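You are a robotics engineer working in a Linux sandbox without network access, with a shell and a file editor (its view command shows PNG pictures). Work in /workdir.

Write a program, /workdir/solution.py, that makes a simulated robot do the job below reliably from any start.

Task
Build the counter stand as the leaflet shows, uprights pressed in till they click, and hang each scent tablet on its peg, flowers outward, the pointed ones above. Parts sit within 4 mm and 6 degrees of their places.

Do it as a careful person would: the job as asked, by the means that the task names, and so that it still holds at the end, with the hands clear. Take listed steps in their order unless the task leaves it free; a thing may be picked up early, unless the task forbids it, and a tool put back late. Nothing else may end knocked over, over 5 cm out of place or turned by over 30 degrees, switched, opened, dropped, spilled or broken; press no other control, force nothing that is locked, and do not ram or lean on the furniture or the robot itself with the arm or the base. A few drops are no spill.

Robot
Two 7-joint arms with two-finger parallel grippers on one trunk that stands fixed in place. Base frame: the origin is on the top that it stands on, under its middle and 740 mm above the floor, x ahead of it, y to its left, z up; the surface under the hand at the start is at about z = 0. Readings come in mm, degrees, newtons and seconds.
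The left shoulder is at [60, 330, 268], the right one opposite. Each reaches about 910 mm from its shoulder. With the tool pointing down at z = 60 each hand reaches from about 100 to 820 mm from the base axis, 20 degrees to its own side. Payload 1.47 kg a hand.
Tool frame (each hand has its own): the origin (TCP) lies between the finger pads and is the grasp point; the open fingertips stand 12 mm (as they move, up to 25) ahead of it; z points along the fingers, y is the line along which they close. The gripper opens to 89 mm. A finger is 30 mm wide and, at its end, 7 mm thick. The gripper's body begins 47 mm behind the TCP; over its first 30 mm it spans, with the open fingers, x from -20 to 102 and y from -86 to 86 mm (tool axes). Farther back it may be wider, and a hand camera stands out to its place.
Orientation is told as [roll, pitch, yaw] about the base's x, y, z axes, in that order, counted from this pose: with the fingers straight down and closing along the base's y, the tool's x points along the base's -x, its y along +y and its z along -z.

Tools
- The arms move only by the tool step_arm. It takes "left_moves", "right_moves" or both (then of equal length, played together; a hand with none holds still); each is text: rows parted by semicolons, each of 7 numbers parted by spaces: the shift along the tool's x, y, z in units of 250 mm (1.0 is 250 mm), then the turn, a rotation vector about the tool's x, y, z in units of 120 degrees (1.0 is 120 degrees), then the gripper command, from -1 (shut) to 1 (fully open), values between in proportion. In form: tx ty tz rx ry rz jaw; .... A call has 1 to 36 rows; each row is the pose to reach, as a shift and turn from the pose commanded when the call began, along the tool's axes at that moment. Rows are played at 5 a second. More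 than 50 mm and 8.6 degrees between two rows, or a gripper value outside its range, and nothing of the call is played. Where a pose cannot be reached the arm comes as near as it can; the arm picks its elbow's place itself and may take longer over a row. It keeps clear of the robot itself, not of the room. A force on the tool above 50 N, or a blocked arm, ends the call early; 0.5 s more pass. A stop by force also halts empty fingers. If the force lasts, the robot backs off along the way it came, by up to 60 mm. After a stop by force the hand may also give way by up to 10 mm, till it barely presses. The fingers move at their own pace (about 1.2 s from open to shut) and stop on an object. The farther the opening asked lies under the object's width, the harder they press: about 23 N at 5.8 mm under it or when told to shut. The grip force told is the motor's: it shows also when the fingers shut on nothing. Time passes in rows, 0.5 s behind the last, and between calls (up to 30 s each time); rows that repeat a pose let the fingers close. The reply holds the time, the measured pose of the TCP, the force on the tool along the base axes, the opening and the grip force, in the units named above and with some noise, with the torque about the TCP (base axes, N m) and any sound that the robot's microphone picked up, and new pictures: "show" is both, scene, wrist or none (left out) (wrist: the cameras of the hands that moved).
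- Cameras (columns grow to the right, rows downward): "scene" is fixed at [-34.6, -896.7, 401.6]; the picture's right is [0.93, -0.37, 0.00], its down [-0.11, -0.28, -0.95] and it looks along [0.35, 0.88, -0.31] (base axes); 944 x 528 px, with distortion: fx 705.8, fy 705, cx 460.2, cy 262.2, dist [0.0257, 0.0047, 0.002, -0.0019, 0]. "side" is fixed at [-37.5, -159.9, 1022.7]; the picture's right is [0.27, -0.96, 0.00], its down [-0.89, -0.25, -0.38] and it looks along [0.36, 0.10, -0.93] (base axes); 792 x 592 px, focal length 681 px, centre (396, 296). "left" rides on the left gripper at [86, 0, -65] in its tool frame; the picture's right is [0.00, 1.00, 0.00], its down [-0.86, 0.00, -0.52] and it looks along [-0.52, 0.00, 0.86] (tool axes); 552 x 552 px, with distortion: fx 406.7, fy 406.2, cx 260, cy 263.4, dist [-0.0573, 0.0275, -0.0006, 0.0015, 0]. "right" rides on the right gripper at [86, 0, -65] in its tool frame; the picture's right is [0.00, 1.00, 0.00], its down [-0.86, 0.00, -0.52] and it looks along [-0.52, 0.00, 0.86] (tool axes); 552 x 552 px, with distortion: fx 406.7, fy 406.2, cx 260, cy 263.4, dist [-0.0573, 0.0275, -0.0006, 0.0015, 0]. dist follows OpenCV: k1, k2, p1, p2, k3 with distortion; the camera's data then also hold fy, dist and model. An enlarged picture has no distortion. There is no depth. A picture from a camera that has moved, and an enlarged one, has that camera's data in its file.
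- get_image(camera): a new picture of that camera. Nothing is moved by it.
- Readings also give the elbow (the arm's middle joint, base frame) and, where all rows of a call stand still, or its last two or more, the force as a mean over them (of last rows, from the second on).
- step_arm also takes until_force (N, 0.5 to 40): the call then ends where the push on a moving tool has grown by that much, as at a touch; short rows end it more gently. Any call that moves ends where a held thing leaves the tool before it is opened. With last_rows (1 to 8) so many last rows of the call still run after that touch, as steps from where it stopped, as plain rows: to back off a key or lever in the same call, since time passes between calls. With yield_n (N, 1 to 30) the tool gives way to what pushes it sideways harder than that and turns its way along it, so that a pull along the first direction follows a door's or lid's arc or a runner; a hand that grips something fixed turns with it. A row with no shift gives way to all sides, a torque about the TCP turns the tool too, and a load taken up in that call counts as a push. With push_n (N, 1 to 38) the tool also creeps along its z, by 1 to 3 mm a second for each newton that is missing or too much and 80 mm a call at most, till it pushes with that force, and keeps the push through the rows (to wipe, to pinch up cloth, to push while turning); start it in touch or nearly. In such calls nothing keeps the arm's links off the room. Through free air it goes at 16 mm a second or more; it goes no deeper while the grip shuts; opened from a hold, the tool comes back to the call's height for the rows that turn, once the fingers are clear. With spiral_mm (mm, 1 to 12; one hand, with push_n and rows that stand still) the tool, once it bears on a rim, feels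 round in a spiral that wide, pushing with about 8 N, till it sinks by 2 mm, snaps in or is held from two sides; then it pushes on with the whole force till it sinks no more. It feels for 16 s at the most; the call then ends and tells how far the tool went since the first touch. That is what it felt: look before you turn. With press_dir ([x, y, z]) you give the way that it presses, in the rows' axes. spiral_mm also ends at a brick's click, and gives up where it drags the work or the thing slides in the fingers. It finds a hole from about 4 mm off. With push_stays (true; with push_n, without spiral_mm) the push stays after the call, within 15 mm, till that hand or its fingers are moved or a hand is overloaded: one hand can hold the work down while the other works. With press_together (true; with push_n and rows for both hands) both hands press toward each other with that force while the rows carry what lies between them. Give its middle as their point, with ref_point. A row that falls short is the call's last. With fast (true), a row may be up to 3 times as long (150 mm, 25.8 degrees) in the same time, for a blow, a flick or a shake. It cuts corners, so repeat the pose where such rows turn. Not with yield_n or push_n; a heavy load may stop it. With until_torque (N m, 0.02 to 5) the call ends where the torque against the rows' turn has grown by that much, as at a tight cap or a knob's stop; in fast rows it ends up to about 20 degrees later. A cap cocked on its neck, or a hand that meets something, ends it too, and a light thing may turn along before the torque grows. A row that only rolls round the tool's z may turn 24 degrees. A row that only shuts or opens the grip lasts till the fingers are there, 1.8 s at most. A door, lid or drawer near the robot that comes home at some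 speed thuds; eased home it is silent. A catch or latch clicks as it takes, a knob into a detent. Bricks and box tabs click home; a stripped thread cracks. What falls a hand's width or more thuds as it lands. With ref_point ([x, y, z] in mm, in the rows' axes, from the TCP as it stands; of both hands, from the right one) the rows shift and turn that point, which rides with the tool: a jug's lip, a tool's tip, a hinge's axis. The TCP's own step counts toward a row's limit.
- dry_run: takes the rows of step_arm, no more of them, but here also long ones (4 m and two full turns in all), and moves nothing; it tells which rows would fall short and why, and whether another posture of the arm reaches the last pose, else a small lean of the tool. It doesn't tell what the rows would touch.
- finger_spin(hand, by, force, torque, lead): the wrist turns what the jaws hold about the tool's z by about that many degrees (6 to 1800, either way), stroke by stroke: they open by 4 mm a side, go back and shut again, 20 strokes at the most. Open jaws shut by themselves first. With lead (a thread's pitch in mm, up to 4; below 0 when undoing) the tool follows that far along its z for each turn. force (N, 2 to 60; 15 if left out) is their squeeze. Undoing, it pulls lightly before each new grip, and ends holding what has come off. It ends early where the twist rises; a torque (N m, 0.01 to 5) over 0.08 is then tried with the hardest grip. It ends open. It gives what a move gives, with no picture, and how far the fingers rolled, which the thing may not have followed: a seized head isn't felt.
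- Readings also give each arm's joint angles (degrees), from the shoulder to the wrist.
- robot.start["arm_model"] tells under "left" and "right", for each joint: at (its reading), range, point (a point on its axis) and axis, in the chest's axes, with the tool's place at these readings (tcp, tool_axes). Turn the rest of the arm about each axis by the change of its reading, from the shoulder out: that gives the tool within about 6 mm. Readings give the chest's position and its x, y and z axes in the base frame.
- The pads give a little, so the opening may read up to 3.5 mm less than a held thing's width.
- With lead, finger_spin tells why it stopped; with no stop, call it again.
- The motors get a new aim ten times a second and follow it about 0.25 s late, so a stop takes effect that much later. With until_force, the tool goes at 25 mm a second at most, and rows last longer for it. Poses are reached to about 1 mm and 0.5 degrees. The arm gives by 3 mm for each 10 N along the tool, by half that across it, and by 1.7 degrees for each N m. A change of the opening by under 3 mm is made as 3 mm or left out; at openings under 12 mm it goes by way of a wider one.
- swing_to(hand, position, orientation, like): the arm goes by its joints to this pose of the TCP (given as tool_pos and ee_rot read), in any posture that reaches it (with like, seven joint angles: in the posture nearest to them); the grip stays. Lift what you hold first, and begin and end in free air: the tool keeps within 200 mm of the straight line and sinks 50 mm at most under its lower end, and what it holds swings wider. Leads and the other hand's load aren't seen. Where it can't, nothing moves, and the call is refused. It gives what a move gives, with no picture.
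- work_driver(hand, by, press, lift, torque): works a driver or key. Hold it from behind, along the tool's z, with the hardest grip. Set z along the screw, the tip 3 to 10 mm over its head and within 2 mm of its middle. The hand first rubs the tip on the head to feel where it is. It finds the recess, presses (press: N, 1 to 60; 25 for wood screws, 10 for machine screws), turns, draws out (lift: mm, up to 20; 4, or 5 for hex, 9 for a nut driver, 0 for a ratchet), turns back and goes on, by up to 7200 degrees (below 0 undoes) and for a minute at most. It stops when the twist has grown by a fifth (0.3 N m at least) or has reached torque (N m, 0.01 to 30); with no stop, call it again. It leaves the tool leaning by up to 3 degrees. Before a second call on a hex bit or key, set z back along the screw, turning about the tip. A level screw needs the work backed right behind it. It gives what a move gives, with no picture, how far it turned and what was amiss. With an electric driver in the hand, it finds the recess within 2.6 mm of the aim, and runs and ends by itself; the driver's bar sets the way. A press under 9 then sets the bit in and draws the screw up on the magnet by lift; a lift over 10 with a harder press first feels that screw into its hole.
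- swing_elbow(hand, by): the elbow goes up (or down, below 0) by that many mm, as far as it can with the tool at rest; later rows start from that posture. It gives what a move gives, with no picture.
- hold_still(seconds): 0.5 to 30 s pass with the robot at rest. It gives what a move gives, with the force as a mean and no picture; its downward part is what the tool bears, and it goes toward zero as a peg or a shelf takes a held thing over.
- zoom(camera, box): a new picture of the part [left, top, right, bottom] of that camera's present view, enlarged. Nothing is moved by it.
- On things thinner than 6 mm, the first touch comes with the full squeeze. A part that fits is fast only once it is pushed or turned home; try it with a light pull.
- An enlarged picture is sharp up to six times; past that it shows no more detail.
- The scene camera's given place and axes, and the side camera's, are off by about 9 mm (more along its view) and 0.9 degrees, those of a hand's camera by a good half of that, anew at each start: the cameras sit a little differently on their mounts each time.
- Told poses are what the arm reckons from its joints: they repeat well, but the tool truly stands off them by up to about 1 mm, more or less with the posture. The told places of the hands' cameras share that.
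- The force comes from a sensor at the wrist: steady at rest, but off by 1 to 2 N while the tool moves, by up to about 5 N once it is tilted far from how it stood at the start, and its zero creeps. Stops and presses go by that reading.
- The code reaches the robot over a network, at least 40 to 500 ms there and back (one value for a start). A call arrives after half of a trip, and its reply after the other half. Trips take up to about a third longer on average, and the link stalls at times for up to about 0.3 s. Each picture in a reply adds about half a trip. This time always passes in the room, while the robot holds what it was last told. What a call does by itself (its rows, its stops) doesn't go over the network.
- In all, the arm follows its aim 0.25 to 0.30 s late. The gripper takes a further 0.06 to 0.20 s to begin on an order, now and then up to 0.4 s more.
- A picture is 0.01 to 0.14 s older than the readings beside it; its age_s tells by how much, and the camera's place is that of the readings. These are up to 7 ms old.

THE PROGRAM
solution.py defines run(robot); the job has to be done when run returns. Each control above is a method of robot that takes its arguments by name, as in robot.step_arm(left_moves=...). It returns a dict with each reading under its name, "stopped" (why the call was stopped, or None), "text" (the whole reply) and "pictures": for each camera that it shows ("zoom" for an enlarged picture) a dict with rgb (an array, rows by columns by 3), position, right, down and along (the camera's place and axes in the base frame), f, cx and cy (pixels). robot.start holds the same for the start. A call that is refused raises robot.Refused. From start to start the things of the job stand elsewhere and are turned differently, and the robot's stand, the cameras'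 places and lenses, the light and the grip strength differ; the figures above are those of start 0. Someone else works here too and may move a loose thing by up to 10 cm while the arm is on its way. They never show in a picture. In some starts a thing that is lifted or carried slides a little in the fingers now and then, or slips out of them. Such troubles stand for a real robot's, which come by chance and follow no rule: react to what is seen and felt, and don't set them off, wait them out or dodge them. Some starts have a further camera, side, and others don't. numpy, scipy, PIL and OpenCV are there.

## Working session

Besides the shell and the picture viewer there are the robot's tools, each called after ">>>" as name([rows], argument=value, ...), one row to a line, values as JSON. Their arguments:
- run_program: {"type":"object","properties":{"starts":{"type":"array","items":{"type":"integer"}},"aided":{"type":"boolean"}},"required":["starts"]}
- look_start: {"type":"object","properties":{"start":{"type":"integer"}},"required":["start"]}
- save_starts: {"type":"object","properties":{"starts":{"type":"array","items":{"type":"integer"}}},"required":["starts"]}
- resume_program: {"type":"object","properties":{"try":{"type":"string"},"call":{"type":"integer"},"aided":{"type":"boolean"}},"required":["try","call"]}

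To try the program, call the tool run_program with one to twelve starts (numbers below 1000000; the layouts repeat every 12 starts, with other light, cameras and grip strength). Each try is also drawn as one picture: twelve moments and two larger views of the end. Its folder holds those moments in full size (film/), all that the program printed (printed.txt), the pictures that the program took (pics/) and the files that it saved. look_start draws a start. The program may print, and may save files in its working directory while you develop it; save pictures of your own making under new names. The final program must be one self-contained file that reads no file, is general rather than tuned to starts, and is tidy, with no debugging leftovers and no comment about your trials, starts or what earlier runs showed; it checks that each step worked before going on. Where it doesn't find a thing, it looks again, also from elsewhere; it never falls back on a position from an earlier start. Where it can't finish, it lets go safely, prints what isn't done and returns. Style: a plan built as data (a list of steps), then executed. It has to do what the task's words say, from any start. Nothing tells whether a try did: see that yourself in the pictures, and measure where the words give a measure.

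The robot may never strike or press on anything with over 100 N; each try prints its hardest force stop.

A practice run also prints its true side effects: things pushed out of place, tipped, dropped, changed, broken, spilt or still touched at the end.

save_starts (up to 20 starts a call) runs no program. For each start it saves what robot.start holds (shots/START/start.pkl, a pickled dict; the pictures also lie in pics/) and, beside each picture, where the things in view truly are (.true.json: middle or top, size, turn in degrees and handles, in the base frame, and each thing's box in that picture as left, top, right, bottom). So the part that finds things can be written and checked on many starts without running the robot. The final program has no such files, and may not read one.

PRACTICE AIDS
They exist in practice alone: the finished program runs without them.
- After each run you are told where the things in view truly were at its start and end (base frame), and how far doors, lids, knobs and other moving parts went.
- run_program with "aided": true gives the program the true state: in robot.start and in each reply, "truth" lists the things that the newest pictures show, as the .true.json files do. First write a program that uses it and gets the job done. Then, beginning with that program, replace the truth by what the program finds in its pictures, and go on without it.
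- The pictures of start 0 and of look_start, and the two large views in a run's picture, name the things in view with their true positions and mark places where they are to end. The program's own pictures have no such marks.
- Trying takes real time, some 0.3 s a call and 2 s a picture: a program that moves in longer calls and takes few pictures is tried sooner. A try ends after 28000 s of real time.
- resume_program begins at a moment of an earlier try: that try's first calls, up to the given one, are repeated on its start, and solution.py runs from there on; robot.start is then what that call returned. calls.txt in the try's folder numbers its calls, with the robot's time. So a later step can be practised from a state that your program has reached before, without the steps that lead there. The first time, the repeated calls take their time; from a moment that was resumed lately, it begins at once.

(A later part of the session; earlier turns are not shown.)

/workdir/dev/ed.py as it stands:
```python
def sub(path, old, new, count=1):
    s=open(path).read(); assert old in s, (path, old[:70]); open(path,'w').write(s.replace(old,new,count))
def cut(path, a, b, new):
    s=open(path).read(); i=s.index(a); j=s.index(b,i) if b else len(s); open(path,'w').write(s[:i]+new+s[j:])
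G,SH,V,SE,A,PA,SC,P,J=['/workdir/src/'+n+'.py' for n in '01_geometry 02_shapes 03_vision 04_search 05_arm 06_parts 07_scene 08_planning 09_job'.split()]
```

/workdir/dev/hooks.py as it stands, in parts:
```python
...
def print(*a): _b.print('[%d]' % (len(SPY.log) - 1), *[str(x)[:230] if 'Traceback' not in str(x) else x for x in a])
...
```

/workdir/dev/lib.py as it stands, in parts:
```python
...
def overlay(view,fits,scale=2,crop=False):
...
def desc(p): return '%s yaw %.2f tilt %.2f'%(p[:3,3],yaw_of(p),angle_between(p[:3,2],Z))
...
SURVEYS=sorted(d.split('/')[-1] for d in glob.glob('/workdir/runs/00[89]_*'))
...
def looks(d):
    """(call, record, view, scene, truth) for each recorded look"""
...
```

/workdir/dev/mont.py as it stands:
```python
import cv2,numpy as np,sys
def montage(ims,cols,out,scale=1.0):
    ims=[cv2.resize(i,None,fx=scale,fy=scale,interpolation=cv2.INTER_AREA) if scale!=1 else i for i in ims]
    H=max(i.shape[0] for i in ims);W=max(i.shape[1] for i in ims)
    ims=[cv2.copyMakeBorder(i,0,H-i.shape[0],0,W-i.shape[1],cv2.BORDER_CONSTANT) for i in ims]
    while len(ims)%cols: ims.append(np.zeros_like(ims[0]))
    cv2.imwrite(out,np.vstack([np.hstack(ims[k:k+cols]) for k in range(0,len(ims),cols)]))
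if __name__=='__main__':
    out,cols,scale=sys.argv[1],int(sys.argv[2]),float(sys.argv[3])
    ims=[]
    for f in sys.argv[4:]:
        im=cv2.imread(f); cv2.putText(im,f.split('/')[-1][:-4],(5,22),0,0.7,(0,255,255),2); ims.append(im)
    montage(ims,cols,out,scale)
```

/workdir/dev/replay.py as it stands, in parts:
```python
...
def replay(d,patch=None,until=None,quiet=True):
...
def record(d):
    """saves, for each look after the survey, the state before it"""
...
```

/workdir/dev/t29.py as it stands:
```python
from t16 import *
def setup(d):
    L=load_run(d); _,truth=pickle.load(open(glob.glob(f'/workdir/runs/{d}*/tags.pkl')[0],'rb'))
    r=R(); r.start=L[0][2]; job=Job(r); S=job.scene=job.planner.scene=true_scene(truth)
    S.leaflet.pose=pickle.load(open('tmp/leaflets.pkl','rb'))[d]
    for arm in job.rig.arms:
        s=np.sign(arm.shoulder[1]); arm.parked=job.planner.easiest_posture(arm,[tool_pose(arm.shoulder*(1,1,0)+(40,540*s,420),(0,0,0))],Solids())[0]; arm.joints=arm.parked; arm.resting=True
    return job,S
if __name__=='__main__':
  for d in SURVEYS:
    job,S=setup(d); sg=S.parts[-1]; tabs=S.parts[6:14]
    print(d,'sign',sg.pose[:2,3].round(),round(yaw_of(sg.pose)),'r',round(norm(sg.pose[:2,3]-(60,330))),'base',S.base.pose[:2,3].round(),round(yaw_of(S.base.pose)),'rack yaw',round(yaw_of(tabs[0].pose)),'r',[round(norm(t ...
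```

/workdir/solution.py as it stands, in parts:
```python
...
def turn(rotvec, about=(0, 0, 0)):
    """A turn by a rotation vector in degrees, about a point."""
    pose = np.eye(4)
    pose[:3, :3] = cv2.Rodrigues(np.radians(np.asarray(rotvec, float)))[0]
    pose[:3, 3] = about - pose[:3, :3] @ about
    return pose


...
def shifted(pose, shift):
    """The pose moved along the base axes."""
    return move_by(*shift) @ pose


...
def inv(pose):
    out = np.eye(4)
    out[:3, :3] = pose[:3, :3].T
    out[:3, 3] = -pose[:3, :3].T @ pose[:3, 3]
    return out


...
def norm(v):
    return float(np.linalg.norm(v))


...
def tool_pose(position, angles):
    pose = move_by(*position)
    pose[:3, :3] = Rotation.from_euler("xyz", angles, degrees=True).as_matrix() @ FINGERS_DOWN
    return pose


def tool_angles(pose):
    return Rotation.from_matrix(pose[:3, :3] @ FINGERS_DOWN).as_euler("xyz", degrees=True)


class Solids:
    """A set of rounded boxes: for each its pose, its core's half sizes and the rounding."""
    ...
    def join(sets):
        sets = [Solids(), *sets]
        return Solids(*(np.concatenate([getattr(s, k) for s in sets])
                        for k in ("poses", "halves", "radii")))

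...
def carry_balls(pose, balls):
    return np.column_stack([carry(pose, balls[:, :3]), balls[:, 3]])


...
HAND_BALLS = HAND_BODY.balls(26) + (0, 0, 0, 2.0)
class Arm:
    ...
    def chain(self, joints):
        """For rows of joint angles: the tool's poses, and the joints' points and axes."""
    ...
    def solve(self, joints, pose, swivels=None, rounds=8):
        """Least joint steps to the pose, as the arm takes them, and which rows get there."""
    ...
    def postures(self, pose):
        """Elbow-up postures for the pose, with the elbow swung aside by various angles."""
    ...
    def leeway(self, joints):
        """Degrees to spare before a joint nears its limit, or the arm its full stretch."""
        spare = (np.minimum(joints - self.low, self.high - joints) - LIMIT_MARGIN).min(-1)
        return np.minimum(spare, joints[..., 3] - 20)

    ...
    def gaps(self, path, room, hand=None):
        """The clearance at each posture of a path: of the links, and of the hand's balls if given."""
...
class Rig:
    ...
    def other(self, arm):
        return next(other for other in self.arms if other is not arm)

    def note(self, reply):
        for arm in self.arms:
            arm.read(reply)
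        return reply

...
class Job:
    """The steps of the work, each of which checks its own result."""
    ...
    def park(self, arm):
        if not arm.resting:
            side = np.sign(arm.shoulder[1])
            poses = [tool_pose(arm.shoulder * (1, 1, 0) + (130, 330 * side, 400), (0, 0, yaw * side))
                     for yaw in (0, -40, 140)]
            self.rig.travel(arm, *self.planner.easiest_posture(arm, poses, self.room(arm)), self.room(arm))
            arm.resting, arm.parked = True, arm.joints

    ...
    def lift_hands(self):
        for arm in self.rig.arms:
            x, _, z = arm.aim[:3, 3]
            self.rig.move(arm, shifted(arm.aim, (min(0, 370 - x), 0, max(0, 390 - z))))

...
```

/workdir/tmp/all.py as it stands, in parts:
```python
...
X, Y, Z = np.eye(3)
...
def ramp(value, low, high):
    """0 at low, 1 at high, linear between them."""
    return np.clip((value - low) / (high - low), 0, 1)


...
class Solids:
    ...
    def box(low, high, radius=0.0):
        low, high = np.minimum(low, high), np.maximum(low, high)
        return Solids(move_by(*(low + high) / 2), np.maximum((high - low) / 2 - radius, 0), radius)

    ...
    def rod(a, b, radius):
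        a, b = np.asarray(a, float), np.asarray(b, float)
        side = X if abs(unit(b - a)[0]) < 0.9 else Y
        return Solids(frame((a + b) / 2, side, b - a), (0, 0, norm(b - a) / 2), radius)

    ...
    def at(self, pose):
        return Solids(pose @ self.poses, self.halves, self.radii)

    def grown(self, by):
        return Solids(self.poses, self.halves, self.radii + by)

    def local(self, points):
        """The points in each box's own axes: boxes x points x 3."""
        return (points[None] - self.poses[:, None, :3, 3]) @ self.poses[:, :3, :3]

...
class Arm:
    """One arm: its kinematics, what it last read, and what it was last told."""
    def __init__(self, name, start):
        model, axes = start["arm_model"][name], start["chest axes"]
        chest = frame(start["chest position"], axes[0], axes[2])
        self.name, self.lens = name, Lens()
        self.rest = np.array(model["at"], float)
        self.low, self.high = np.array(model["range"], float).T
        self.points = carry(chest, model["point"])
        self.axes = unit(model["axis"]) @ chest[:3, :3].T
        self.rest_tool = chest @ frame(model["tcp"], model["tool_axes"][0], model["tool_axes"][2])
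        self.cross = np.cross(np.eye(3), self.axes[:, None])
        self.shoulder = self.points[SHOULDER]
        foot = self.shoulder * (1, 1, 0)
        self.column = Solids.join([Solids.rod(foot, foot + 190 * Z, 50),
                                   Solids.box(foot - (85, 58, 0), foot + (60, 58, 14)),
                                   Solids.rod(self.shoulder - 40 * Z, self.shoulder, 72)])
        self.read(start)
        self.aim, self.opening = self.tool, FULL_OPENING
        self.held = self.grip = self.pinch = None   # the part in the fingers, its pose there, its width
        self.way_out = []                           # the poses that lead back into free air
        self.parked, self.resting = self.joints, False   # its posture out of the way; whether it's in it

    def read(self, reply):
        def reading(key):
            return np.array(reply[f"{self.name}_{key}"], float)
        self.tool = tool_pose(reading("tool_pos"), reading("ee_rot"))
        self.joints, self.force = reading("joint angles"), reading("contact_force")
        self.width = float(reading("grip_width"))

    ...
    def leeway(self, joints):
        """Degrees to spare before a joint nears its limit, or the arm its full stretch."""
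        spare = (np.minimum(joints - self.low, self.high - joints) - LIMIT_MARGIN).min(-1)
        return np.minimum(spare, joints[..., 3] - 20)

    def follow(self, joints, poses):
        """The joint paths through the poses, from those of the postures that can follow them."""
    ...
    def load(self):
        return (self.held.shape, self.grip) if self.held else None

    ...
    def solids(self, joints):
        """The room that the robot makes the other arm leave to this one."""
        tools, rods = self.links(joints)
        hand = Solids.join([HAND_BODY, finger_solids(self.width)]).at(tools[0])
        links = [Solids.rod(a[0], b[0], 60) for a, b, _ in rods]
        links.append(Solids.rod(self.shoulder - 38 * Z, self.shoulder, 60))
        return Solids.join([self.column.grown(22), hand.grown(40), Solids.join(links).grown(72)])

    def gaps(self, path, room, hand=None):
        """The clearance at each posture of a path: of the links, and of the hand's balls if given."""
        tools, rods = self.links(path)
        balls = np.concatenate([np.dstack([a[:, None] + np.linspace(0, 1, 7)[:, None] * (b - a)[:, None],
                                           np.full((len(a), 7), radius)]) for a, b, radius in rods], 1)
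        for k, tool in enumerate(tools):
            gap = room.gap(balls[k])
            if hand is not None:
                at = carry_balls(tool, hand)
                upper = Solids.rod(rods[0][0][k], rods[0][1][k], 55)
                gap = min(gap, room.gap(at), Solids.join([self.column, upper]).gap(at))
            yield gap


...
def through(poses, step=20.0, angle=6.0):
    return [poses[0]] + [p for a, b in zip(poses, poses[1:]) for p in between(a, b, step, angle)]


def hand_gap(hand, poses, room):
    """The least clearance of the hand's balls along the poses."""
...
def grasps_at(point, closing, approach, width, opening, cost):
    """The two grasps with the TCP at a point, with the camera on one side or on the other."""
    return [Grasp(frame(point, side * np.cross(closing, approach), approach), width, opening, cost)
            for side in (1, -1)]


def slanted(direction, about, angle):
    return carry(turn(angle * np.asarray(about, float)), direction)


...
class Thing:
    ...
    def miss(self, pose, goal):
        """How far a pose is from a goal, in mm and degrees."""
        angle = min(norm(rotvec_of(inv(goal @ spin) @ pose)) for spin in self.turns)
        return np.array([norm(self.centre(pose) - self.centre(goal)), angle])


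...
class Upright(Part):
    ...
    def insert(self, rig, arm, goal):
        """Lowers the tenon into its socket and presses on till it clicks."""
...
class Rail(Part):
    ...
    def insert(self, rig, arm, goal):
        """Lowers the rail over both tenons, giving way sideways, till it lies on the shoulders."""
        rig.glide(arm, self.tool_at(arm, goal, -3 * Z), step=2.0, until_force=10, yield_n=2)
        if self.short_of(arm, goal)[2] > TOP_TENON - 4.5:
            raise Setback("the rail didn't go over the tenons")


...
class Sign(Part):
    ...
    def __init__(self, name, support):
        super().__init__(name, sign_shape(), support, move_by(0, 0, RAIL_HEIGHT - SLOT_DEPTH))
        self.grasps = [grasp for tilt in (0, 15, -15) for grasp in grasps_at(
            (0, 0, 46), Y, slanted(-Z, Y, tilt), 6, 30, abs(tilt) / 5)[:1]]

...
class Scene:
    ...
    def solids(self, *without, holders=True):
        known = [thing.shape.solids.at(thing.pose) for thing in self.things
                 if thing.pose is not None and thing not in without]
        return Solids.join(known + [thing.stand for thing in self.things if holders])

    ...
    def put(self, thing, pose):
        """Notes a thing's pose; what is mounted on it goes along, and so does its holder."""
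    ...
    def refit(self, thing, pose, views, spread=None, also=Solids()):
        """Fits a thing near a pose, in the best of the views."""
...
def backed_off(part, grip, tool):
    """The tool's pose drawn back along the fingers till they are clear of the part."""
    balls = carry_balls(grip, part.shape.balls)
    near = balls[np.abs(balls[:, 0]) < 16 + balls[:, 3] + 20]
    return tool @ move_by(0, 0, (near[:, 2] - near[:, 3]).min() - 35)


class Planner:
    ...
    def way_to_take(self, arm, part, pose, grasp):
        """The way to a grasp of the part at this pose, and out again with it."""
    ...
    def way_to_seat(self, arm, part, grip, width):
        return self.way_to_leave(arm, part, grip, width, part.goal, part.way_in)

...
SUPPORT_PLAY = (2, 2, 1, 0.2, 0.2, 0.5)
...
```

```bash
cd /workdir; export OMP_NUM_THREADS=1; cat > tmp/exp3.py <<'EOF'

def run(robot):
    import pickle
    np.set_printoptions(suppress=True, precision=0, linewidth=200)
    job = Job(robot); rig = job.rig; L, R = rig.arms; job.lift_hands(); data = []
    rng = np.random.default_rng(2)
    def sw(arm, q):
        pose = arm.chain(q)[0][0]
        try:
            r = rig.note(robot.swing_to(hand=arm.name, position=pose[:3, 3].tolist(), orientation=tool_angles(pose).tolist(), like=q.tolist()))
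            arm.aim = pose; ok = True
            if r['stopped']: print('stopped', r['stopped'])
        except robot.Refused: ok = False
        if arm is L: data.append(('swing', L.joints.copy() if ok else q, R.joints.copy(), ok, q))
        return ok
    job.park(R)
    home = L.postures(tool_pose((260, 400, 300), (0, 0, 0)))[0]; sw(L, home)
    for k in range(30):
        while True:
            a = rng.uniform(0, 30); out = np.array([np.cos(np.radians(a)), np.sin(np.radians(a)), 0])
            lean = turn(np.cross(Z, out) * rng.uniform(-18, 36) + out * rng.normal() * 8)
            tgt = shifted(lean @ tool_pose((0, 0, 0), (0, 0, rng.uniform(-180, 180))), np.array([60, 330, rng.choice([45, 45, 100, 190])]) + 240 * out)
            Q0 = L.postures(tgt)
            if not len(Q0) or min(carry_balls(tgt, HAND_BALLS)[:, 2]) < 45: continue
            path = [Q0[rng.choice(min(3, len(Q0)))]]
            for s in range(1, 37):
                q, ok = L.solve(path[-1][None], shifted(tgt, -5 * s * out))
                if not ok[0] or L.leeway(q[0]) < -4: break
                path.append(q[0])
            if len(path) > 14: break
        if not (sw(L, np.r_[home[:6], path[0][6]]) and sw(L, path[0])): print('start refused', path[0]); continue
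        lo, hi = 0, len(path)
        while hi - lo > 1:
            t = (lo + hi) // 2
            if sw(L, path[t]): lo = t
            else: hi = t
        p = L.tool.copy(); ch = inv(p) @ shifted(p, -out * 30)
        rows = ';'.join(' '.join('%.4f' % v for v in [*(ch[:3, 3] * t / 250), 0, 0, 0, 1]) for t in np.arange(1, 4) / 3)
        txt = robot.dry_run(left_moves=rows)['text']
        print('r=%d z=%d' % (norm(p[:2, 3] - (60, 330)), p[2, 3]), 'END' if hi == len(path) else '', L.joints, '%d' % next(L.gaps(L.joints, Solids(), HAND_BALLS)), txt.split('(')[-1][:42])
        sw(L, path[0])
    pickle.dump(data, open('data.pkl', 'wb'))
EOF
cat src/*.py tmp/exp3.py > solution.py; python3 -m py_compile solution.py
```

```text
(no output)
```

>>> run_program(starts=[102], aided=true)

```text
start 102: the program ran to its end; ended at 312 s after 271 calls; force stops 0; side effects: wreath flower2 was pushed out of place; picture: runs/014_start102/film.png
truly, at the start (base frame, mm): marble stand base middle [324.0, -136.0, 12.0], turned -83.0 degrees; plain peg rail middle [155.0, 3.0, 11.0], turned 74.0 degrees; arched scent tablet middle [281.0, -450.0, 37.0], turned -97.0 degrees; arched scent tablet middle [182.0, -370.0, 37.0], turned -97.0 degrees; arched scent tablet middle [341.0, -388.0, 37.0], turned -97.0 degrees; arched scent tablet middle [227.0, -443.0, 37.0], turned -97.0 degrees; slotted peg rail middle [477.0, -115.0, 11.0], turned -92.0 degrees; pointed scent tablet middle [175.0, -437.0, 37.0], turned -97.0 degrees; pointed scent tablet middle [334.0, -456.0, 37.0], turned -97.0 degrees; pointed scent tablet middle [235.0, -376.0, 37.0], turned -97.0 degrees; pointed scent tablet middle [289.0, -382.0, 37.0], turned -97.0 degrees;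 header sign middle [285.0, 128.0, 31.0], turned -79.0 degrees; short upright middle [411.0, 171.0, 65.0], turned -81.0 degrees; short upright middle [420.0, 116.0, 65.0], turned -81.0 degrees; tall upright middle [460.0, 179.0, 107.0], turned -81.0 degrees; tall upright middle [469.0, 124.0, 107.0], turned -81.0 degrees
truly, at the end (base frame, mm): marble stand base middle [324.0, -136.0, 12.0], turned -83.0 degrees; plain peg rail middle [155.0, 3.0, 11.0], turned 74.0 degrees; arched scent tablet middle [281.0, -450.0, 37.0], turned -97.0 degrees; arched scent tablet middle [182.0, -370.0, 37.0], turned -97.0 degrees; arched scent tablet middle [341.0, -388.0, 37.0], turned -97.0 degrees; arched scent tablet middle [227.0, -443.0, 37.0], turned -97.0 degrees; slotted peg rail middle [477.0, -115.0, 11.0], turned -92.0 degrees; pointed scent tablet middle [175.0, -437.0, 37.0], turned -97.0 degrees; pointed scent tablet middle [334.0, -456.0, 37.0], turned -97.0 degrees; pointed scent tablet middle [235.0, -376.0, 37.0], turned -97.0 degrees; pointed scent tablet middle [289.0, -382.0, 37.0], turned -97.0 degrees; header sign middle [285.0, 128.0, 31.0], turned -79.0 degrees; short upright middle [411.0, 171.0, 65.0], turned -81.0 degrees; short upright middle [420.0, 116.0, 65.0], turned -81.0 degrees; tall upright middle [460.0, 179.0, 107.0], turned -81.0 degrees; tall upright middle [469.0, 124.0, 107.0], turned -81.0 degrees
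=170 z=44 END [-37. -34.  -2. 180.  14.  44. -12.] 40 every row is in reach
r=125 z=100  [ 46. -44. -48. 166. -28.  83. -25.] 40 row 1: the arm would meet the robot's body
r=154 z=44 END [ 23. -45. -42. 180. -42.  57. -27.] 40 row 2: the arm would meet the robot's body
r=180 z=45  [-75. -33.  52. 170.  38.  56. 120.] 40 every row is in reach
r=135 z=99 END [  1. -59.   2. 180.  -6.  71.  41.] 28 every row is in reach
r=149 z=44 END [-28. -35.   1. 180.  -1.  49. 121.] 40 row 2: the arm would meet the robot's body
r=140 z=189  [-19. -96.   6. 176.  10.  92. -11.] -5 row 1: the arm would meet the robot's body
r=144 z=99 END [  -4.  -61.  -31.  180.  -10.   69. -150.] 0 row 1: the arm would meet the robot's body
r=160 z=44  [-85. -34.  61. 168.  36.  62. 161.] 37 row 3: the arm would meet the robot's body
r=94 z=44  [ -4. -24.   3. 175.  -2.  61.   4.] 40 row 1: the arm would meet the robot's body
r=95 z=44  [ 40. -45. -54. 177. -37.  70.  22.] 30 row 1: the arm would meet the robot's body
r=150 z=189  [   0. -106.   -4.  180.   -8.   91.  131.] 0 row 1: the arm would meet the robot's body
r=184 z=190  [ -8. -80.  -1. 175.   6.  76. 150.] 3 row 1: the arm would meet the robot's body
r=110 z=189  [-10. -71.  -1. 168.   2.  95.  12.] 0 row 1: the arm would meet the robot's body
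r=170 z=45  [-54. -33.  53. 171.  30.  54. -81.] 40 every row is in reach
r=115 z=44  [  5. -13.   4. 168.  -6.  62.  45.] 40 row 1: the arm would meet the robot's body
r=155 z=189  [ -35.  -72.   12.  169.   12.   86. -104.] 30 row 1: the arm would meet the robot's body
r=115 z=45  [ 21. -42. -56. 175. -34.  65.  -4.] 40 row 1: the arm would meet the robot's body
r=129 z=99 END [ 10. -65. -26. 179. -20.  76.  45.] 23 row 3: the arm would meet the robot's body
r=139 z=44  [-31. -31.  -2. 178.   4.  52.  57.] 40 row 1: the arm would meet the robot's body
r=130 z=99  [   2.  -50.    0.  176.   -6.   72. -104.] 34 row 1: the arm would meet the robot's body
r=185 z=44  [ -52.  -32.   47.  172.   30.   50. -146.] 40 every row is in reach
r=129 z=189  [-17. -52.   2. 162.  -2.  92.  81.] 27 row 1: the arm would meet the robot's body
r=135 z=44  [ -8. -32.   1. 178.  -6.  53. -34.] 40 row 1: the arm would meet the robot's body
r=125 z=100  [ -72.  -40.   51.  164.   23.   81. -124.] 40 row 1: the arm would meet the robot's body
r=134 z=44  [  2. -16.   3. 169.  -3.  58.  68.] 40 row 1: the arm would meet the robot's body
r=185 z=44  [-46. -31.  52. 172.  22.  48. -32.] 40 every row is in reach
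```

```bash
cd /workdir; export OMP_NUM_THREADS=1; cat > dev/t30.py <<'EOF'
from lib import *
st=pickle.load(open('/workdir/runs/011_start102/log.pkl','rb'))[0][2]; a=Arm('left',st)
D=pickle.load(open('/workdir/runs/014_start102/data.pkl','rb'))
def gap(S,b):
    out=np.maximum(np.abs(S.local(b[:,:3]))-S.halves[:,None],0); return (np.linalg.norm(out,axis=-1)-b[:,3]).min()
rows=[]
for _,q,qo,ok,like in D:
    T,p,ax=a.chain(q); T=T[0];p=p[0];ax=ax[0]; foot=p[1]*(1,1,0)
    col=Solids.rod(foot,p[1],0); up=Solids.rod(p[1],p[2],0); side=Solids.rod(p[1],p[1]+ax[1]*70,0); side2=Solids.rod(p[1],p[1]-ax[1]*70,0)
    hand=carry_balls(T,a.hand(88)); fore=p[5]+ax[4]*((p[3]-p[5])@ax[4])
    w=np.c_[p[5]+np.linspace(-25,25,3)[:,None]*ax[5],np.zeros(3)]; f=np.c_[np.linspace(fore,p[5],12),np.zeros(12)]
    rows.append([gap(col,w),gap(up,w),gap(col,f),gap(up,f),gap(col,hand),gap(up,hand),gap(side,hand),gap(side2,hand),q[3],q[5],np.abs(q-like).max(),ok])
R=np.array(rows); Y=R[:,-1]>0
print('col/w up/w col/f up/f col/hand up/hand side side2 q4 q6 dev')
print('ok min',R[Y].min(0).round())
for k in range(1,len(R)):
    if not Y[k] and not (k+1<len(R) and not Y[k+1]) and not(k+2<len(R) and not Y[k+2] and R[k+2,0]>R[k,0]): print(k,R[k].round().astype(int))
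print('tight OK')
for k in np.argsort(np.where(Y,R[:,0],1e9))[:14]: print(k,R[k].round().astype(int))
EOF
python3 dev/t30.py
```

```text
col/w up/w col/f up/f col/hand up/hand side side2 q4 q6 dev
ok min [126. 126. 131. 124.  63.  64.  50.  61. 143.  39.   0.   1.]
7 [156 156 148 130  79  79  72  63 176  87   0   0]
13 [208 208 196 129  85 160 160 154 167  60   0   0]
23 [210 210 198 129  63  63  63  63 166  87   0   0]
37 [197 197 196 129  72 122  95 122 167  84   0   0]
54 [170 170 173 130 107 160 160 143 171  57   0   0]
75 [156 156 150 130  62  62  62  58 176  94   0   0]
94 [183 183 185 129  83 131 131 101 169  64   0   0]
100 [161 161 152 130  81 138 138 138 176  61   0   0]
109 [136 136 140 130  76 129 111 129 178  72   0   0]
117 [139 139 132 130  66  67  42  67 180  94   0   0]
121 [161 161 152 130  63  64  57  64 176  81   0   0]
124 [164 164 156 130  71  72  66  72 175  77   0   0]
130 [198 198 187 129  68  68  68  68 169  97   0   0]
140 [171 171 172 130 113 175 175 140 172  56   0   0]
147 [190 190 180 130  79 163 157 162 170  62   0   0]
151 [195 195 185 129  83 166 160 165 169  62   0   0]
155 [191 191 184 130  59  59  59  56 169  87   0   0]
168 [147 147 151 130  84 143 119 143 176  67   0   0]
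183 [146 146 138 130  83 150 150 150 179  53   0   0]
191 [155 155 146 130  67 100  93 100 177  73   0   0]
197 [166 166 168 130 128 180 180 148 172  52   0   0]
206 [232 232 218 129  67  67  64  67 162  93   0   0]
213 [144 144 136 130  86 151 150 150 179  54   0   0]
220 [209 209 206 129  71 101 101  86 165  83   0   0]
228 [192 192 181 130  82 154 149 154 170  58   0   0]
236 [172 172 170 130 145 181 181 153 172  50   0   0]
tight OK
46 [126 126 132 130  95 151 130 151 180  57   2   1]
45 [132 132 138 130 100 155 134 155 179  56   2   1]
30 [136 136 131 130 122 162 162 162 180  44   2   1]
176 [136 136 134 130  92 107 102 107 179  76   1   1]
44 [137 137 142 130 104 159 137 159 178  55   2   1]
116 [139 139 132 130  70  71  50  70 180  91   3   1]
86 [140 140 133 130  70  88  88  84 180  69   1   1]
70 [140 140 132 130  93 153 153 153 180  49   1   1]
175 [140 140 138 130  97 111 104 111 178  75   1   1]
62 [140 140 132 130  96 114 114 113 180  71   1   1]
110 [141 141 144 130  81 132 114 132 177  70   2   1]
29 [141 141 136 130 128 167 167 167 179  44   2   1]
115 [141 141 134 130  83  85  65  83 179  85   2   1]
85 [143 143 136 130  74  92  92  88 179  68   1   1]
```

```bash
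cd /workdir; export OMP_NUM_THREADS=1; python3 - <<'EOF'
import sys; sys.path.insert(0,'dev')
from ed import *
sub(A,'''        self.column = Solids.join([Solids.rod(foot, foot + 190 * Z, 50),
                                   Solids.box(foot - (85, 58, 0), foot + (60, 58, 14)),
                                   Solids.rod(self.shoulder - 40 * Z, self.shoulder, 72)])''','''        self.column = Solids.rod(foot, self.shoulder, 80)   # with the room that the robot keeps from it''')
sub(A,"[self.column.grown(22), hand.grown(40)","[self.column.grown(6), hand.grown(40)")
sub(A,"rods[0][1][k], 55)","rods[0][1][k], 63)")
sub(A,'''        return np.minimum(spare, joints[..., 3] - 20)''','''        folded = 176 - 8 * ramp(np.abs(joints[..., 2]), 20, 45) - joints[..., 3]
        return np.minimum(spare, np.minimum(joints[..., 3] - 20, folded))''')
sub(A,'"""Degrees to spare before a joint nears its limit, or the arm its full stretch."""','"""Degrees to spare before a joint nears its limit, or the arm is fully stretched or folded."""')
sub(PA,'''        self.grasps = [grasp for tilt in (0, 15, -15) for grasp in grasps_at(
            (0, 0, 46), Y, slanted(-Z, Y, tilt), 6, 30, abs(tilt) / 5)[:1]]''','''        self.grasps = [grasp for tilt in (0, 15, -15, 30, -30, 45, -45) for grasp in grasps_at(
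            (0.8 * tilt, 0, 46), Y, slanted(-Z, Y, tilt), 6, 30, abs(tilt) / 5)[:1]]''')
EOF
cat > dev/t31.py <<'EOF'
from t29 import *
import lib
def why_line(arm,poses,room):
    way=through(poses); P=arm.postures(way[0])
    if not len(P): return 'noIK0'
    paths=arm.follow(P,way)
    if not paths: return 'nofollow'
    return 'room%.0f self%.0f'%max(((min(arm.gaps(p,room)),min(arm.gaps(p[::3],Solids(),HAND_BALLS))) for p in paths),key=lambda g:min(g))
def diag(job,S,part):
    pl=job.planner
    for arm in job.rig.arms:
        room=pl.room(arm,part)
        for k,g in enumerate(part.grasps):
            grip=inv(g.tool); tool=part.pose@g.tool; near=backed_off(part,grip,tool)
            g1=hand_gap(arm.hand(g.opening),[near,tool],Solids.join([room,part.shape.solids.at(part.pose)]))
            a='gap%.0f'%g1 if g1<1 else why_line(arm,[near,tool,shifted(tool,35*Z),shifted(tool,60*Z)],room)
            goal=part.goal; poses=[shifted(goal@inv(grip),goal[:3,:3]@o) for o in part.way_in]; away=backed_off(part,grip,poses[-1])
            g2=min(hand_gap(arm.hand(g.width+part.release),[away,poses[-1]],Solids.join([room,part.shape.solids.at(goal)]))+1,hand_gap(arm.hand(g.width),poses,room))
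            b='gap%.0f'%g2 if g2<1 else why_line(arm,poses+[away],room)
            print(arm.name[0],k,'take',a,bool(pl.way_to_take(arm,part,part.pose,g)),'| seat',b,bool(pl.way_to_seat(arm,part,grip,g.width)))
if __name__=='__main__':
    job,S=setup(SURVEYS[int(sys.argv[1])]); n=int(sys.argv[2])
    for p in S.parts[:n]: p.placed=True; S.put(p,p.goal)
    print(S.parts[n].name,desc(S.parts[n].pose),desc(S.parts[n].goal)); diag(job,S,S.parts[n])
EOF
python3 dev/t31.py 2 6; python3 dev/t31.py 6 9
```

```text
pink arched tablet [ 397. -239.    6.] yaw -75.00 tilt 0.00 [279.43 175.64  58.5 ] yaw -113.00 tilt 0.00
l 0 take room40 self40 True | seat gap-17 False
l 1 take room40 self40 True | seat noIK0 False
l 2 take room40 self40 True | seat gap-17 False
l 3 take room40 self40 True | seat noIK0 False
l 4 take room40 self40 True | seat gap-17 False
l 5 take room40 self40 True | seat gap-2 False
l 6 take room40 self40 True | seat gap-6 False
l 7 take room40 self40 True | seat noIK0 False
l 8 take room40 self40 True | seat gap-9 False
l 9 take room40 self40 True | seat gap-16 False
l 10 take room40 self40 True | seat gap-17 False
l 11 take room40 self40 True | seat gap-15 False
l 12 take room40 self40 True | seat gap-23 False
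l 13 take room40 self40 True | seat gap-23 False
l 14 take gap-11 False | seat gap-27 False
l 15 take noIK0 False | seat gap-27 False
l 16 take room40 self40 True | seat gap-17 False
l 17 take room40 self40 True | seat gap-17 False
l 18 take room38 self40 True | seat gap-8 False
l 19 take room38 self40 True | seat gap-8 False
l 20 take noIK0 False | seat gap-10 False
l 21 take noIK0 False | seat gap-11 False
r 0 take room40 self40 True | seat gap-17 False
r 1 take room40 self40 True | seat gap-2 False
r 2 take room40 self40 True | seat gap-17 False
r 3 take room40 self40 True | seat gap-2 False
r 4 take room40 self40 True | seat gap-17 False
r 5 take room40 self40 True | seat gap-2 False
r 6 take noIK0 False | seat gap-6 False
r 7 take noIK0 False | seat gap-3 False
r 8 take room40 self40 True | seat gap-9 False
r 9 take room40 self40 True | seat gap-16 False
r 10 take room40 self40 True | seat gap-17 False
r 11 take room40 self40 True | seat gap-15 False
r 12 take room40 self40 True | seat gap-23 False
r 13 take room40 self40 True | seat gap-23 False
r 14 take gap-11 False | seat gap-27 False
r 15 take room40 self40 True | seat gap-27 False
r 16 take room40 self40 True | seat gap-17 False
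r 17 take room40 self40 True | seat gap-17 False
r 18 take room40 self40 True | seat gap-8 False
r 19 take room40 self40 True | seat gap-8 False
r 20 take room40 self40 True | seat gap-10 False
r 21 take room40 self40 True | seat gap-11 False
green arched tablet [ 227. -443.    6.] yaw -97.00 tilt 0.00 [ 305.47 -231.22   58.5 ] yaw -83.00 tilt 0.00
l 0 take gap-45 False | seat gap-17 False
l 1 take gap-45 False | seat gap-2 False
l 2 take gap-32 False | seat gap-17 False
l 3 take gap-32 False | seat gap-2 False
l 4 take gap-17 False | seat gap-17 False
l 5 take gap-17 False | seat gap-2 False
l 6 take gap-65 False | seat gap-6 False
l 7 take gap-65 False | seat gap-0 False
l 8 take noIK0 False | seat gap-9 False
l 9 take gap-4 False | seat gap-16 False
l 10 take noIK0 False | seat gap-17 False
l 11 take noIK0 False | seat gap-15 False
l 12 take gap-1 False | seat gap-23 False
l 13 take noIK0 False | seat gap-23 False
l 14 take gap-4 False | seat gap-27 False
l 15 take noIK0 False | seat gap-27 False
l 16 take noIK0 False | seat gap-17 False
l 17 take noIK0 False | seat gap-17 False
l 18 take gap-1 False | seat gap-11 False
l 19 take gap-1 False | seat gap-10 False
l 20 take noIK0 False | seat gap-8 False
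l 21 take noIK0 False | seat gap-8 False
r 0 take noIK0 False | seat gap-17 False
r 1 take noIK0 False | seat noIK0 False
r 2 take noIK0 False | seat gap-17 False
r 3 take noIK0 False | seat noIK0 False
r 4 take noIK0 False | seat gap-17 False
r 5 take noIK0 False | seat gap-2 False
r 6 take noIK0 False | seat gap-6 False
r 7 take noIK0 False | seat noIK0 False
r 8 take noIK0 False | seat gap-9 False
r 9 take noIK0 False | seat gap-16 False
r 10 take room40 self40 True | seat gap-17 False
r 11 take room40 self40 True | seat gap-15 False
r 12 take gap-1 False | seat gap-23 False
r 13 take room40 self40 True | seat gap-23 False
r 14 take gap-4 False | seat gap-27 False
r 15 take room40 self40 True | seat gap-27 False
r 16 take noIK0 False | seat gap-17 False
r 17 take noIK0 False | seat gap-17 False
r 18 take noIK0 False | seat gap-11 False
r 19 take noIK0 False | seat gap-10 False
r 20 take room40 self40 True | seat gap-8 False
r 21 take room40 self40 True | seat gap-8 False
```

```bash
cd /workdir; export OMP_NUM_THREADS=1; cat > dev/t32.py <<'EOF'
from lib import *
exec(open('dev/t26.py').read().split("for d in sorted")[0].split('from lib import *')[1])
P=[]
for a,o,q,qo,ok in D:
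    _,p,ax=o.chain(qo); p=p[0]; ax=ax[0]
    tools,rods=a.links(q)
    links=np.vstack([np.c_[A[0]+np.linspace(0,1,7)[:,None]*(B-A)[0],np.full(7,r)] for A,B,r in rods]); hand=carry_balls(tools[0],a.hand(88))
    P.append((np.vstack([links,hand]),p,ax,ok))
print(P[0][2][1])
def sd(b,c,d):
    t=np.clip((b[:,:3]-c)@(d-c)/max((d-c)@(d-c),1e-9),0,1); return (np.linalg.norm(b[:,:3]-c-t[:,None]*(d-c),axis=1)-b[:,3]).min()
Y=np.array([e[3] for e in P])
for s in (-60,-40,-20,0,20,40,60):
  for z0 in (200,230,267):
    G=np.array([min(sd(b,p[1]*(1,1,0)+z0*Z,p[1]),sd(b,p[1],p[1]+s*ax[1]),sd(b,p[1],p[2])) for b,p,ax,ok in P])
    print(s,z0,'max NO',np.sort(G[~Y])[-4:].round(),'min OK',np.sort(G[Y])[:4].round())
EOF
python3 dev/t32.py
```

```text
[ 1.   -0.01  0.  ]
-60 200 max NO [125. 126. 127. 131.] min OK [67. 80. 84. 85.]
-60 230 max NO [125. 126. 127. 131.] min OK [71. 83. 89. 91.]
-60 267 max NO [127. 127. 128. 131.] min OK [ 88.  98. 102. 105.]
-40 200 max NO [125. 126. 127. 131.] min OK [67. 80. 84. 85.]
-40 230 max NO [125. 126. 127. 131.] min OK [71. 83. 89. 91.]
-40 267 max NO [127. 127. 128. 131.] min OK [ 88.  98. 102. 105.]
-20 200 max NO [125. 126. 127. 131.] min OK [67. 80. 84. 85.]
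-20 230 max NO [125. 126. 127. 131.] min OK [71. 83. 89. 91.]
-20 267 max NO [127. 127. 128. 131.] min OK [ 88.  98. 102. 105.]
0 200 max NO [125. 126. 127. 131.] min OK [67. 80. 84. 85.]
0 230 max NO [125. 126. 127. 131.] min OK [71. 83. 89. 91.]
0 267 max NO [127. 127. 128. 131.] min OK [ 88.  98. 102. 105.]
20 200 max NO [109. 109. 110. 112.] min OK [67. 80. 84. 85.]
20 230 max NO [109. 109. 110. 112.] min OK [71. 83. 88. 89.]
20 267 max NO [109. 109. 110. 112.] min OK [75. 83. 88. 90.]
40 200 max NO [ 93.  94.  95. 100.] min OK [65. 71. 76. 78.]
40 230 max NO [ 93.  94.  95. 100.] min OK [65. 71. 76. 78.]
40 267 max NO [ 93.  94.  95. 100.] min OK [65. 71. 76. 78.]
60 200 max NO [76. 78. 78. 82.] min OK [58. 61. 65. 67.]
60 230 max NO [76. 78. 78. 82.] min OK [58. 61. 65. 67.]
60 267 max NO [76. 78. 78. 82.] min OK [58. 61. 65. 67.]
```

```bash
cd /workdir; export OMP_NUM_THREADS=1; cat > tmp/exp2.py <<'EOF'

def run(robot):
    import pickle
    np.set_printoptions(suppress=True, precision=0, linewidth=200)
    job = Job(robot); rig = job.rig; job.lift_hands(); data = []
    rng = np.random.default_rng(3)
    def sw(arm, q, log=True):
        pose = arm.chain(q)[0][0]
        try:
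            r = rig.note(robot.swing_to(hand=arm.name, position=pose[:3, 3].tolist(), orientation=tool_angles(pose).tolist(), like=q.tolist()))
            arm.aim = pose; ok = True
            if r['stopped']: print('stopped', r['stopped'])
        except robot.Refused: ok = False
        if log: data.append((arm.name, arm.joints.copy() if ok else q, rig.other(arm).joints.copy(), ok))
        return ok
    for L, R, side, pk in ((*rig.arms, -1, [-160, 20, 70, 55, -15, 90, 90]), (*rig.arms[::-1], 1, [-90, 24, 0, 53, 0, 103, 90])):
        sw(R, np.array([-69, -22, 0, 110, 0, 92, 111.]), False)
        pk = np.array(pk, float); print('park', pk, R.chain(pk)[0][0][:3, 3], R.chain(pk)[1][0][[3, 5]], R.chain(pk)[2][0][1] * 100)
        print(sw(R, pk, False), R.joints)
        home = L.postures(tool_pose((290, 60 * side, 350), (0, 0, 0)))[0]; sw(L, home)
        for k in range(15):
            while True:
                a = rng.uniform(-30, 55); tgt = tool_pose((60 + 70 * np.cos(np.radians(a)), side * (330 - 70 * np.sin(np.radians(a))), rng.choice([110, 110, 200, 290])), (rng.normal() * 8, rng.uniform(-15, 15), 0)) @ turn(rng.uniform(-180, 180) * Z)
                Q = L.postures(tgt); Q0 = L.postures(shifted(tgt, (180, -20 * side, 20)))
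                if len(Q) and len(Q0) and np.abs(Q[0] - Q0[0]).max() < 60: break
            a, b = Q0[0], Q[0]
            if not (sw(L, np.r_[home[:6], a[6]]) and sw(L, a)): print('start refused'); continue
            lo, hi = 0, 1
            for _ in range(4):
                t = (lo + hi) / 2
                if sw(L, a + t * (b - a)): lo = t
                else: hi = t
            sw(L, a)
        sw(L, home)
    pickle.dump(data, open('data.pkl', 'wb'))
EOF
cat src/*.py tmp/exp2.py > solution.py; python3 -m py_compile solution.py
```

```text
(no output)
```

>>> run_program(starts=[102], aided=true)

```text
start 102: the program ran to its end; ended at 268 s after 215 calls; force stops 0; side effects: none; picture: runs/015_start102/film.png
truly, at the start (base frame, mm): marble stand base middle [324.0, -136.0, 12.0], turned -83.0 degrees; plain peg rail middle [155.0, 3.0, 11.0], turned 74.0 degrees; arched scent tablet middle [281.0, -450.0, 37.0], turned -97.0 degrees; arched scent tablet middle [182.0, -370.0, 37.0], turned -97.0 degrees; arched scent tablet middle [341.0, -388.0, 37.0], turned -97.0 degrees; arched scent tablet middle [227.0, -443.0, 37.0], turned -97.0 degrees; slotted peg rail middle [477.0, -115.0, 11.0], turned -92.0 degrees; pointed scent tablet middle [175.0, -437.0, 37.0], turned -97.0 degrees; pointed scent tablet middle [334.0, -456.0, 37.0], turned -97.0 degrees; pointed scent tablet middle [235.0, -376.0, 37.0], turned -97.0 degrees; pointed scent tablet middle [289.0, -382.0, 37.0], turned -97.0 degrees; header sign middle [285.0, 128.0, 31.0], turned -79.0 degrees; short upright middle [411.0, 171.0, 65.0], turned -81.0 degrees; short upright middle [420.0, 116.0, 65.0], turned -81.0 degrees; tall upright middle [460.0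, 179.0, 107.0], turned -81.0 degrees; tall upright middle [469.0, 124.0, 107.0], turned -81.0 degrees
truly, at the end (base frame, mm): marble stand base middle [324.0, -136.0, 12.0], turned -83.0 degrees; plain peg rail middle [155.0, 3.0, 11.0], turned 74.0 degrees; arched scent tablet middle [281.0, -450.0, 37.0], turned -97.0 degrees; arched scent tablet middle [182.0, -370.0, 37.0], turned -97.0 degrees; arched scent tablet middle [341.0, -388.0, 37.0], turned -97.0 degrees; arched scent tablet middle [227.0, -443.0, 37.0], turned -97.0 degrees; slotted peg rail middle [477.0, -115.0, 11.0], turned -92.0 degrees; pointed scent tablet middle [175.0, -437.0, 37.0], turned -97.0 degrees; pointed scent tablet middle [334.0, -456.0, 37.0], turned -97.0 degrees; pointed scent tablet middle [235.0, -376.0, 37.0], turned -97.0 degrees; pointed scent tablet middle [289.0, -382.0, 37.0], turned -97.0 degrees; header sign middle [285.0, 128.0, 31.0], turned -79.0 degrees; short upright middle [411.0, 171.0, 65.0], turned -81.0 degrees; short upright middle [420.0, 116.0, 65.0], turned -81.0 degrees; tall upright middle [460.0, 179.0, 107.0], turned -81.0 degrees; tall upright middle [469.0, 124.0, 107.0], turned -81.0 degrees
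park [-160.   20.   70.   55.  -15.   90.   90.] [-120. -860.  568.] [[ -33. -417.  537.]
 [-112. -681.  754.]] [ 34. -94.   0.]
True [-158.   18.   64.   55.  -11.   89.   88.]
park [-90.  24.   0.  53.   0. 103.  90.] [ 60. 889. 420.] [[ 60. 497. 514.]
 [ 60. 813. 667.]] [-100.    0.    0.]
True [-90.  24.   0.  53.  -0. 103.  90.]
start refused
```

```bash
cd /workdir; export OMP_NUM_THREADS=1; cat > dev/t32.py <<'EOF'
from lib import *
exec(open('dev/t26.py').read().split("for d in sorted")[0].split('from lib import *')[1])
n0=len(D)
D+=[(*((Lm,Rm) if h=='left' else (Rm,Lm)),q,qo,ok) for h,q,qo,ok in pickle.load(open('/workdir/runs/015_start102/data.pkl','rb'))]
P=[]
for a,o,q,qo,ok in D:
    _,p,ax=o.chain(qo); p=p[0]; ax=ax[0]
    tools,rods=a.links(q)
    links=np.vstack([np.c_[A[0]+np.linspace(0,1,7)[:,None]*(B-A)[0],np.full(7,r)] for A,B,r in rods]); hand=carry_balls(tools[0],a.hand(88))
    P.append((np.vstack([links,hand]),p,ax,ok,a.name))
def sd(b,c,d):
    t=np.clip((b[:,:3]-c)@(d-c)/max((d-c)@(d-c),1e-9),0,1); return (np.linalg.norm(b[:,:3]-c-t[:,None]*(d-c),axis=1)-b[:,3]).min()
Y=np.array([e[3] for e in P]); N=np.array([e[4] for e in P]); new=np.arange(len(P))>=n0
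for z0 in (0,230):
  for s in (0,20):
    G=np.array([min(sd(b,p[1]*(1,1,0)+z0*Z,p[1]),sd(b,p[1],p[1]+s*ax[1]),sd(b,p[1],p[2])) for b,p,ax,ok,_ in P])
    for nm,sel in (('old',~new),('L',new&(N=='left')),('R',new&(N=='right'))):
        print(z0,s,nm,'max NO',np.sort(G[sel&~Y])[-7:].round(),'min OK',np.sort(G[sel&Y])[:7].round())
EOF
python3 dev/t32.py
```

```text
0 0 old max NO [123. 124. 124. 125. 126. 127. 131.] min OK [ 67.  80.  83.  85. 102. 103. 104.]
0 0 L max NO [65. 66. 69. 70. 70. 73. 76.] min OK [64. 64. 65. 66. 67. 68. 71.]
0 0 R max NO [117. 119. 119. 122. 122. 123. 128.] min OK [ 78.  83.  83.  88.  96.  97. 103.]
0 20 old max NO [107. 108. 108. 109. 109. 110. 112.] min OK [67. 80. 83. 85. 88. 93. 96.]
0 20 L max NO [62. 65. 66. 69. 70. 73. 76.] min OK [64. 64. 65. 65. 66. 68. 68.]
0 20 R max NO [117. 119. 119. 122. 122. 123. 128.] min OK [ 78.  83.  83.  88.  96.  97. 103.]
230 0 old max NO [123. 124. 124. 125. 126. 127. 131.] min OK [ 71.  83.  89.  91. 102. 105. 105.]
230 0 L max NO [69. 70. 71. 72. 73. 73. 76.] min OK [67. 67. 68. 70. 70. 75. 76.]
230 0 R max NO [117. 119. 119. 122. 122. 124. 128.] min OK [ 88.  90.  90.  93.  98.  99. 105.]
230 20 old max NO [107. 108. 108. 109. 109. 110. 112.] min OK [71. 83. 88. 89. 91. 93. 96.]
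230 20 L max NO [67. 69. 71. 72. 73. 73. 76.] min OK [65. 67. 68. 68. 70. 70. 70.]
230 20 R max NO [117. 119. 119. 122. 122. 124. 128.] min OK [ 88.  90.  90.  93.  98.  99. 105.]
```

```bash
cd /workdir; export OMP_NUM_THREADS=1; (python3 -c "
import sys,resource; sys.path.insert(0,'dev')
import replay
for d in ('011_start105','011_start106'): replay.record(d); print(resource.getrusage(0).ru_maxrss/1000)" & python3 dev/replay.py 011_start96 011_start104; wait); grep -h "isn't where" runs/011_start{105,106,96,104}/printed.txt | head -20
```

```text
011_start105 86 looks, last call 256
681.08
011_start106 67 looks, last call 269
721.928
011_start96 69 looks, last call 309
011_start104 99 looks, last call 380
[113] mount the left short upright: the base isn't where it was
[148] mount the right short upright: the base isn't where it was
[161] mount the right short upright: the base isn't where it was
[174] mount the right short upright: the base isn't where it was
[187] mount the right short upright: the base isn't where it was
[200] mount the right short upright: the base isn't where it was
[213] mount the right short upright: the base isn't where it was
[226] mount the right short upright: the base isn't where it was
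[239] mount the right short upright: the base isn't where it was
[252] mount the right short upright: the base isn't where it was
[174] mount the slotted rail: the base isn't where it was
[187] mount the slotted rail: the base isn't where it was
[200] mount the slotted rail: the base isn't where it was
[195] mount the slotted rail: the base isn't where it was
[266] mount the yellow arched tablet: the plain rail isn't where it was
```

```bash
cd /workdir; export OMP_NUM_THREADS=1; cat > dev/t33.py <<'EOF'
from lib import *
ims=[]
for d,ks in (('011_start105',(113,148)),('011_start106',(174,)),('011_start96',(195,)),('011_start104',(266,))):
    for k,r,v,S,truth in looks(d):
        if k not in ks: continue
        part=S.by[r['part']]; load=part.shape.solids.at(r['tool']@r['grip']) if r['held'] else Solids()
        fs=[S.refit(S.base,S.base.pose,[v],SUPPORT_PLAY,load)]
        if part.support is not S.base: fs.append(S.refit(part.support,part.support.pose,[v],SUPPORT_PLAY,load))
        for f,t in zip(fs,(S.base,part.support)): print(d,k,r['caller'],t.name,'score %.2f tint %.2f share %.2f'%(f.score,f.tint,f.share),t.miss(f.pose,t.pose))
        ims.append(overlay(v,fs,1))
cv2.imwrite('tmp/a.png',np.vstack([np.hstack(ims[:3]),np.hstack(ims[3:]+[ims[0]*0])]))
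EOF
python3 dev/t33.py
```

```text
011_start105 113 seat base score 0.89 tint 0.00 share 0.24 [1.93 0.09]
011_start105 148 seat base score 0.83 tint 0.00 share 0.21 [0.52 0.03]
011_start106 174 seat base score 1.00 tint 0.11 share 0.18 [0.46 0.05]
011_start96 195 seat base score 1.00 tint 0.23 share 0.19 [0.07 0.06]
011_start104 266 seat base score 1.00 tint 1.00 share 0.34 [1.45 0.48]
011_start104 266 seat plain rail score 0.75 tint 0.35 share 0.03 [0.62 0.02]
```

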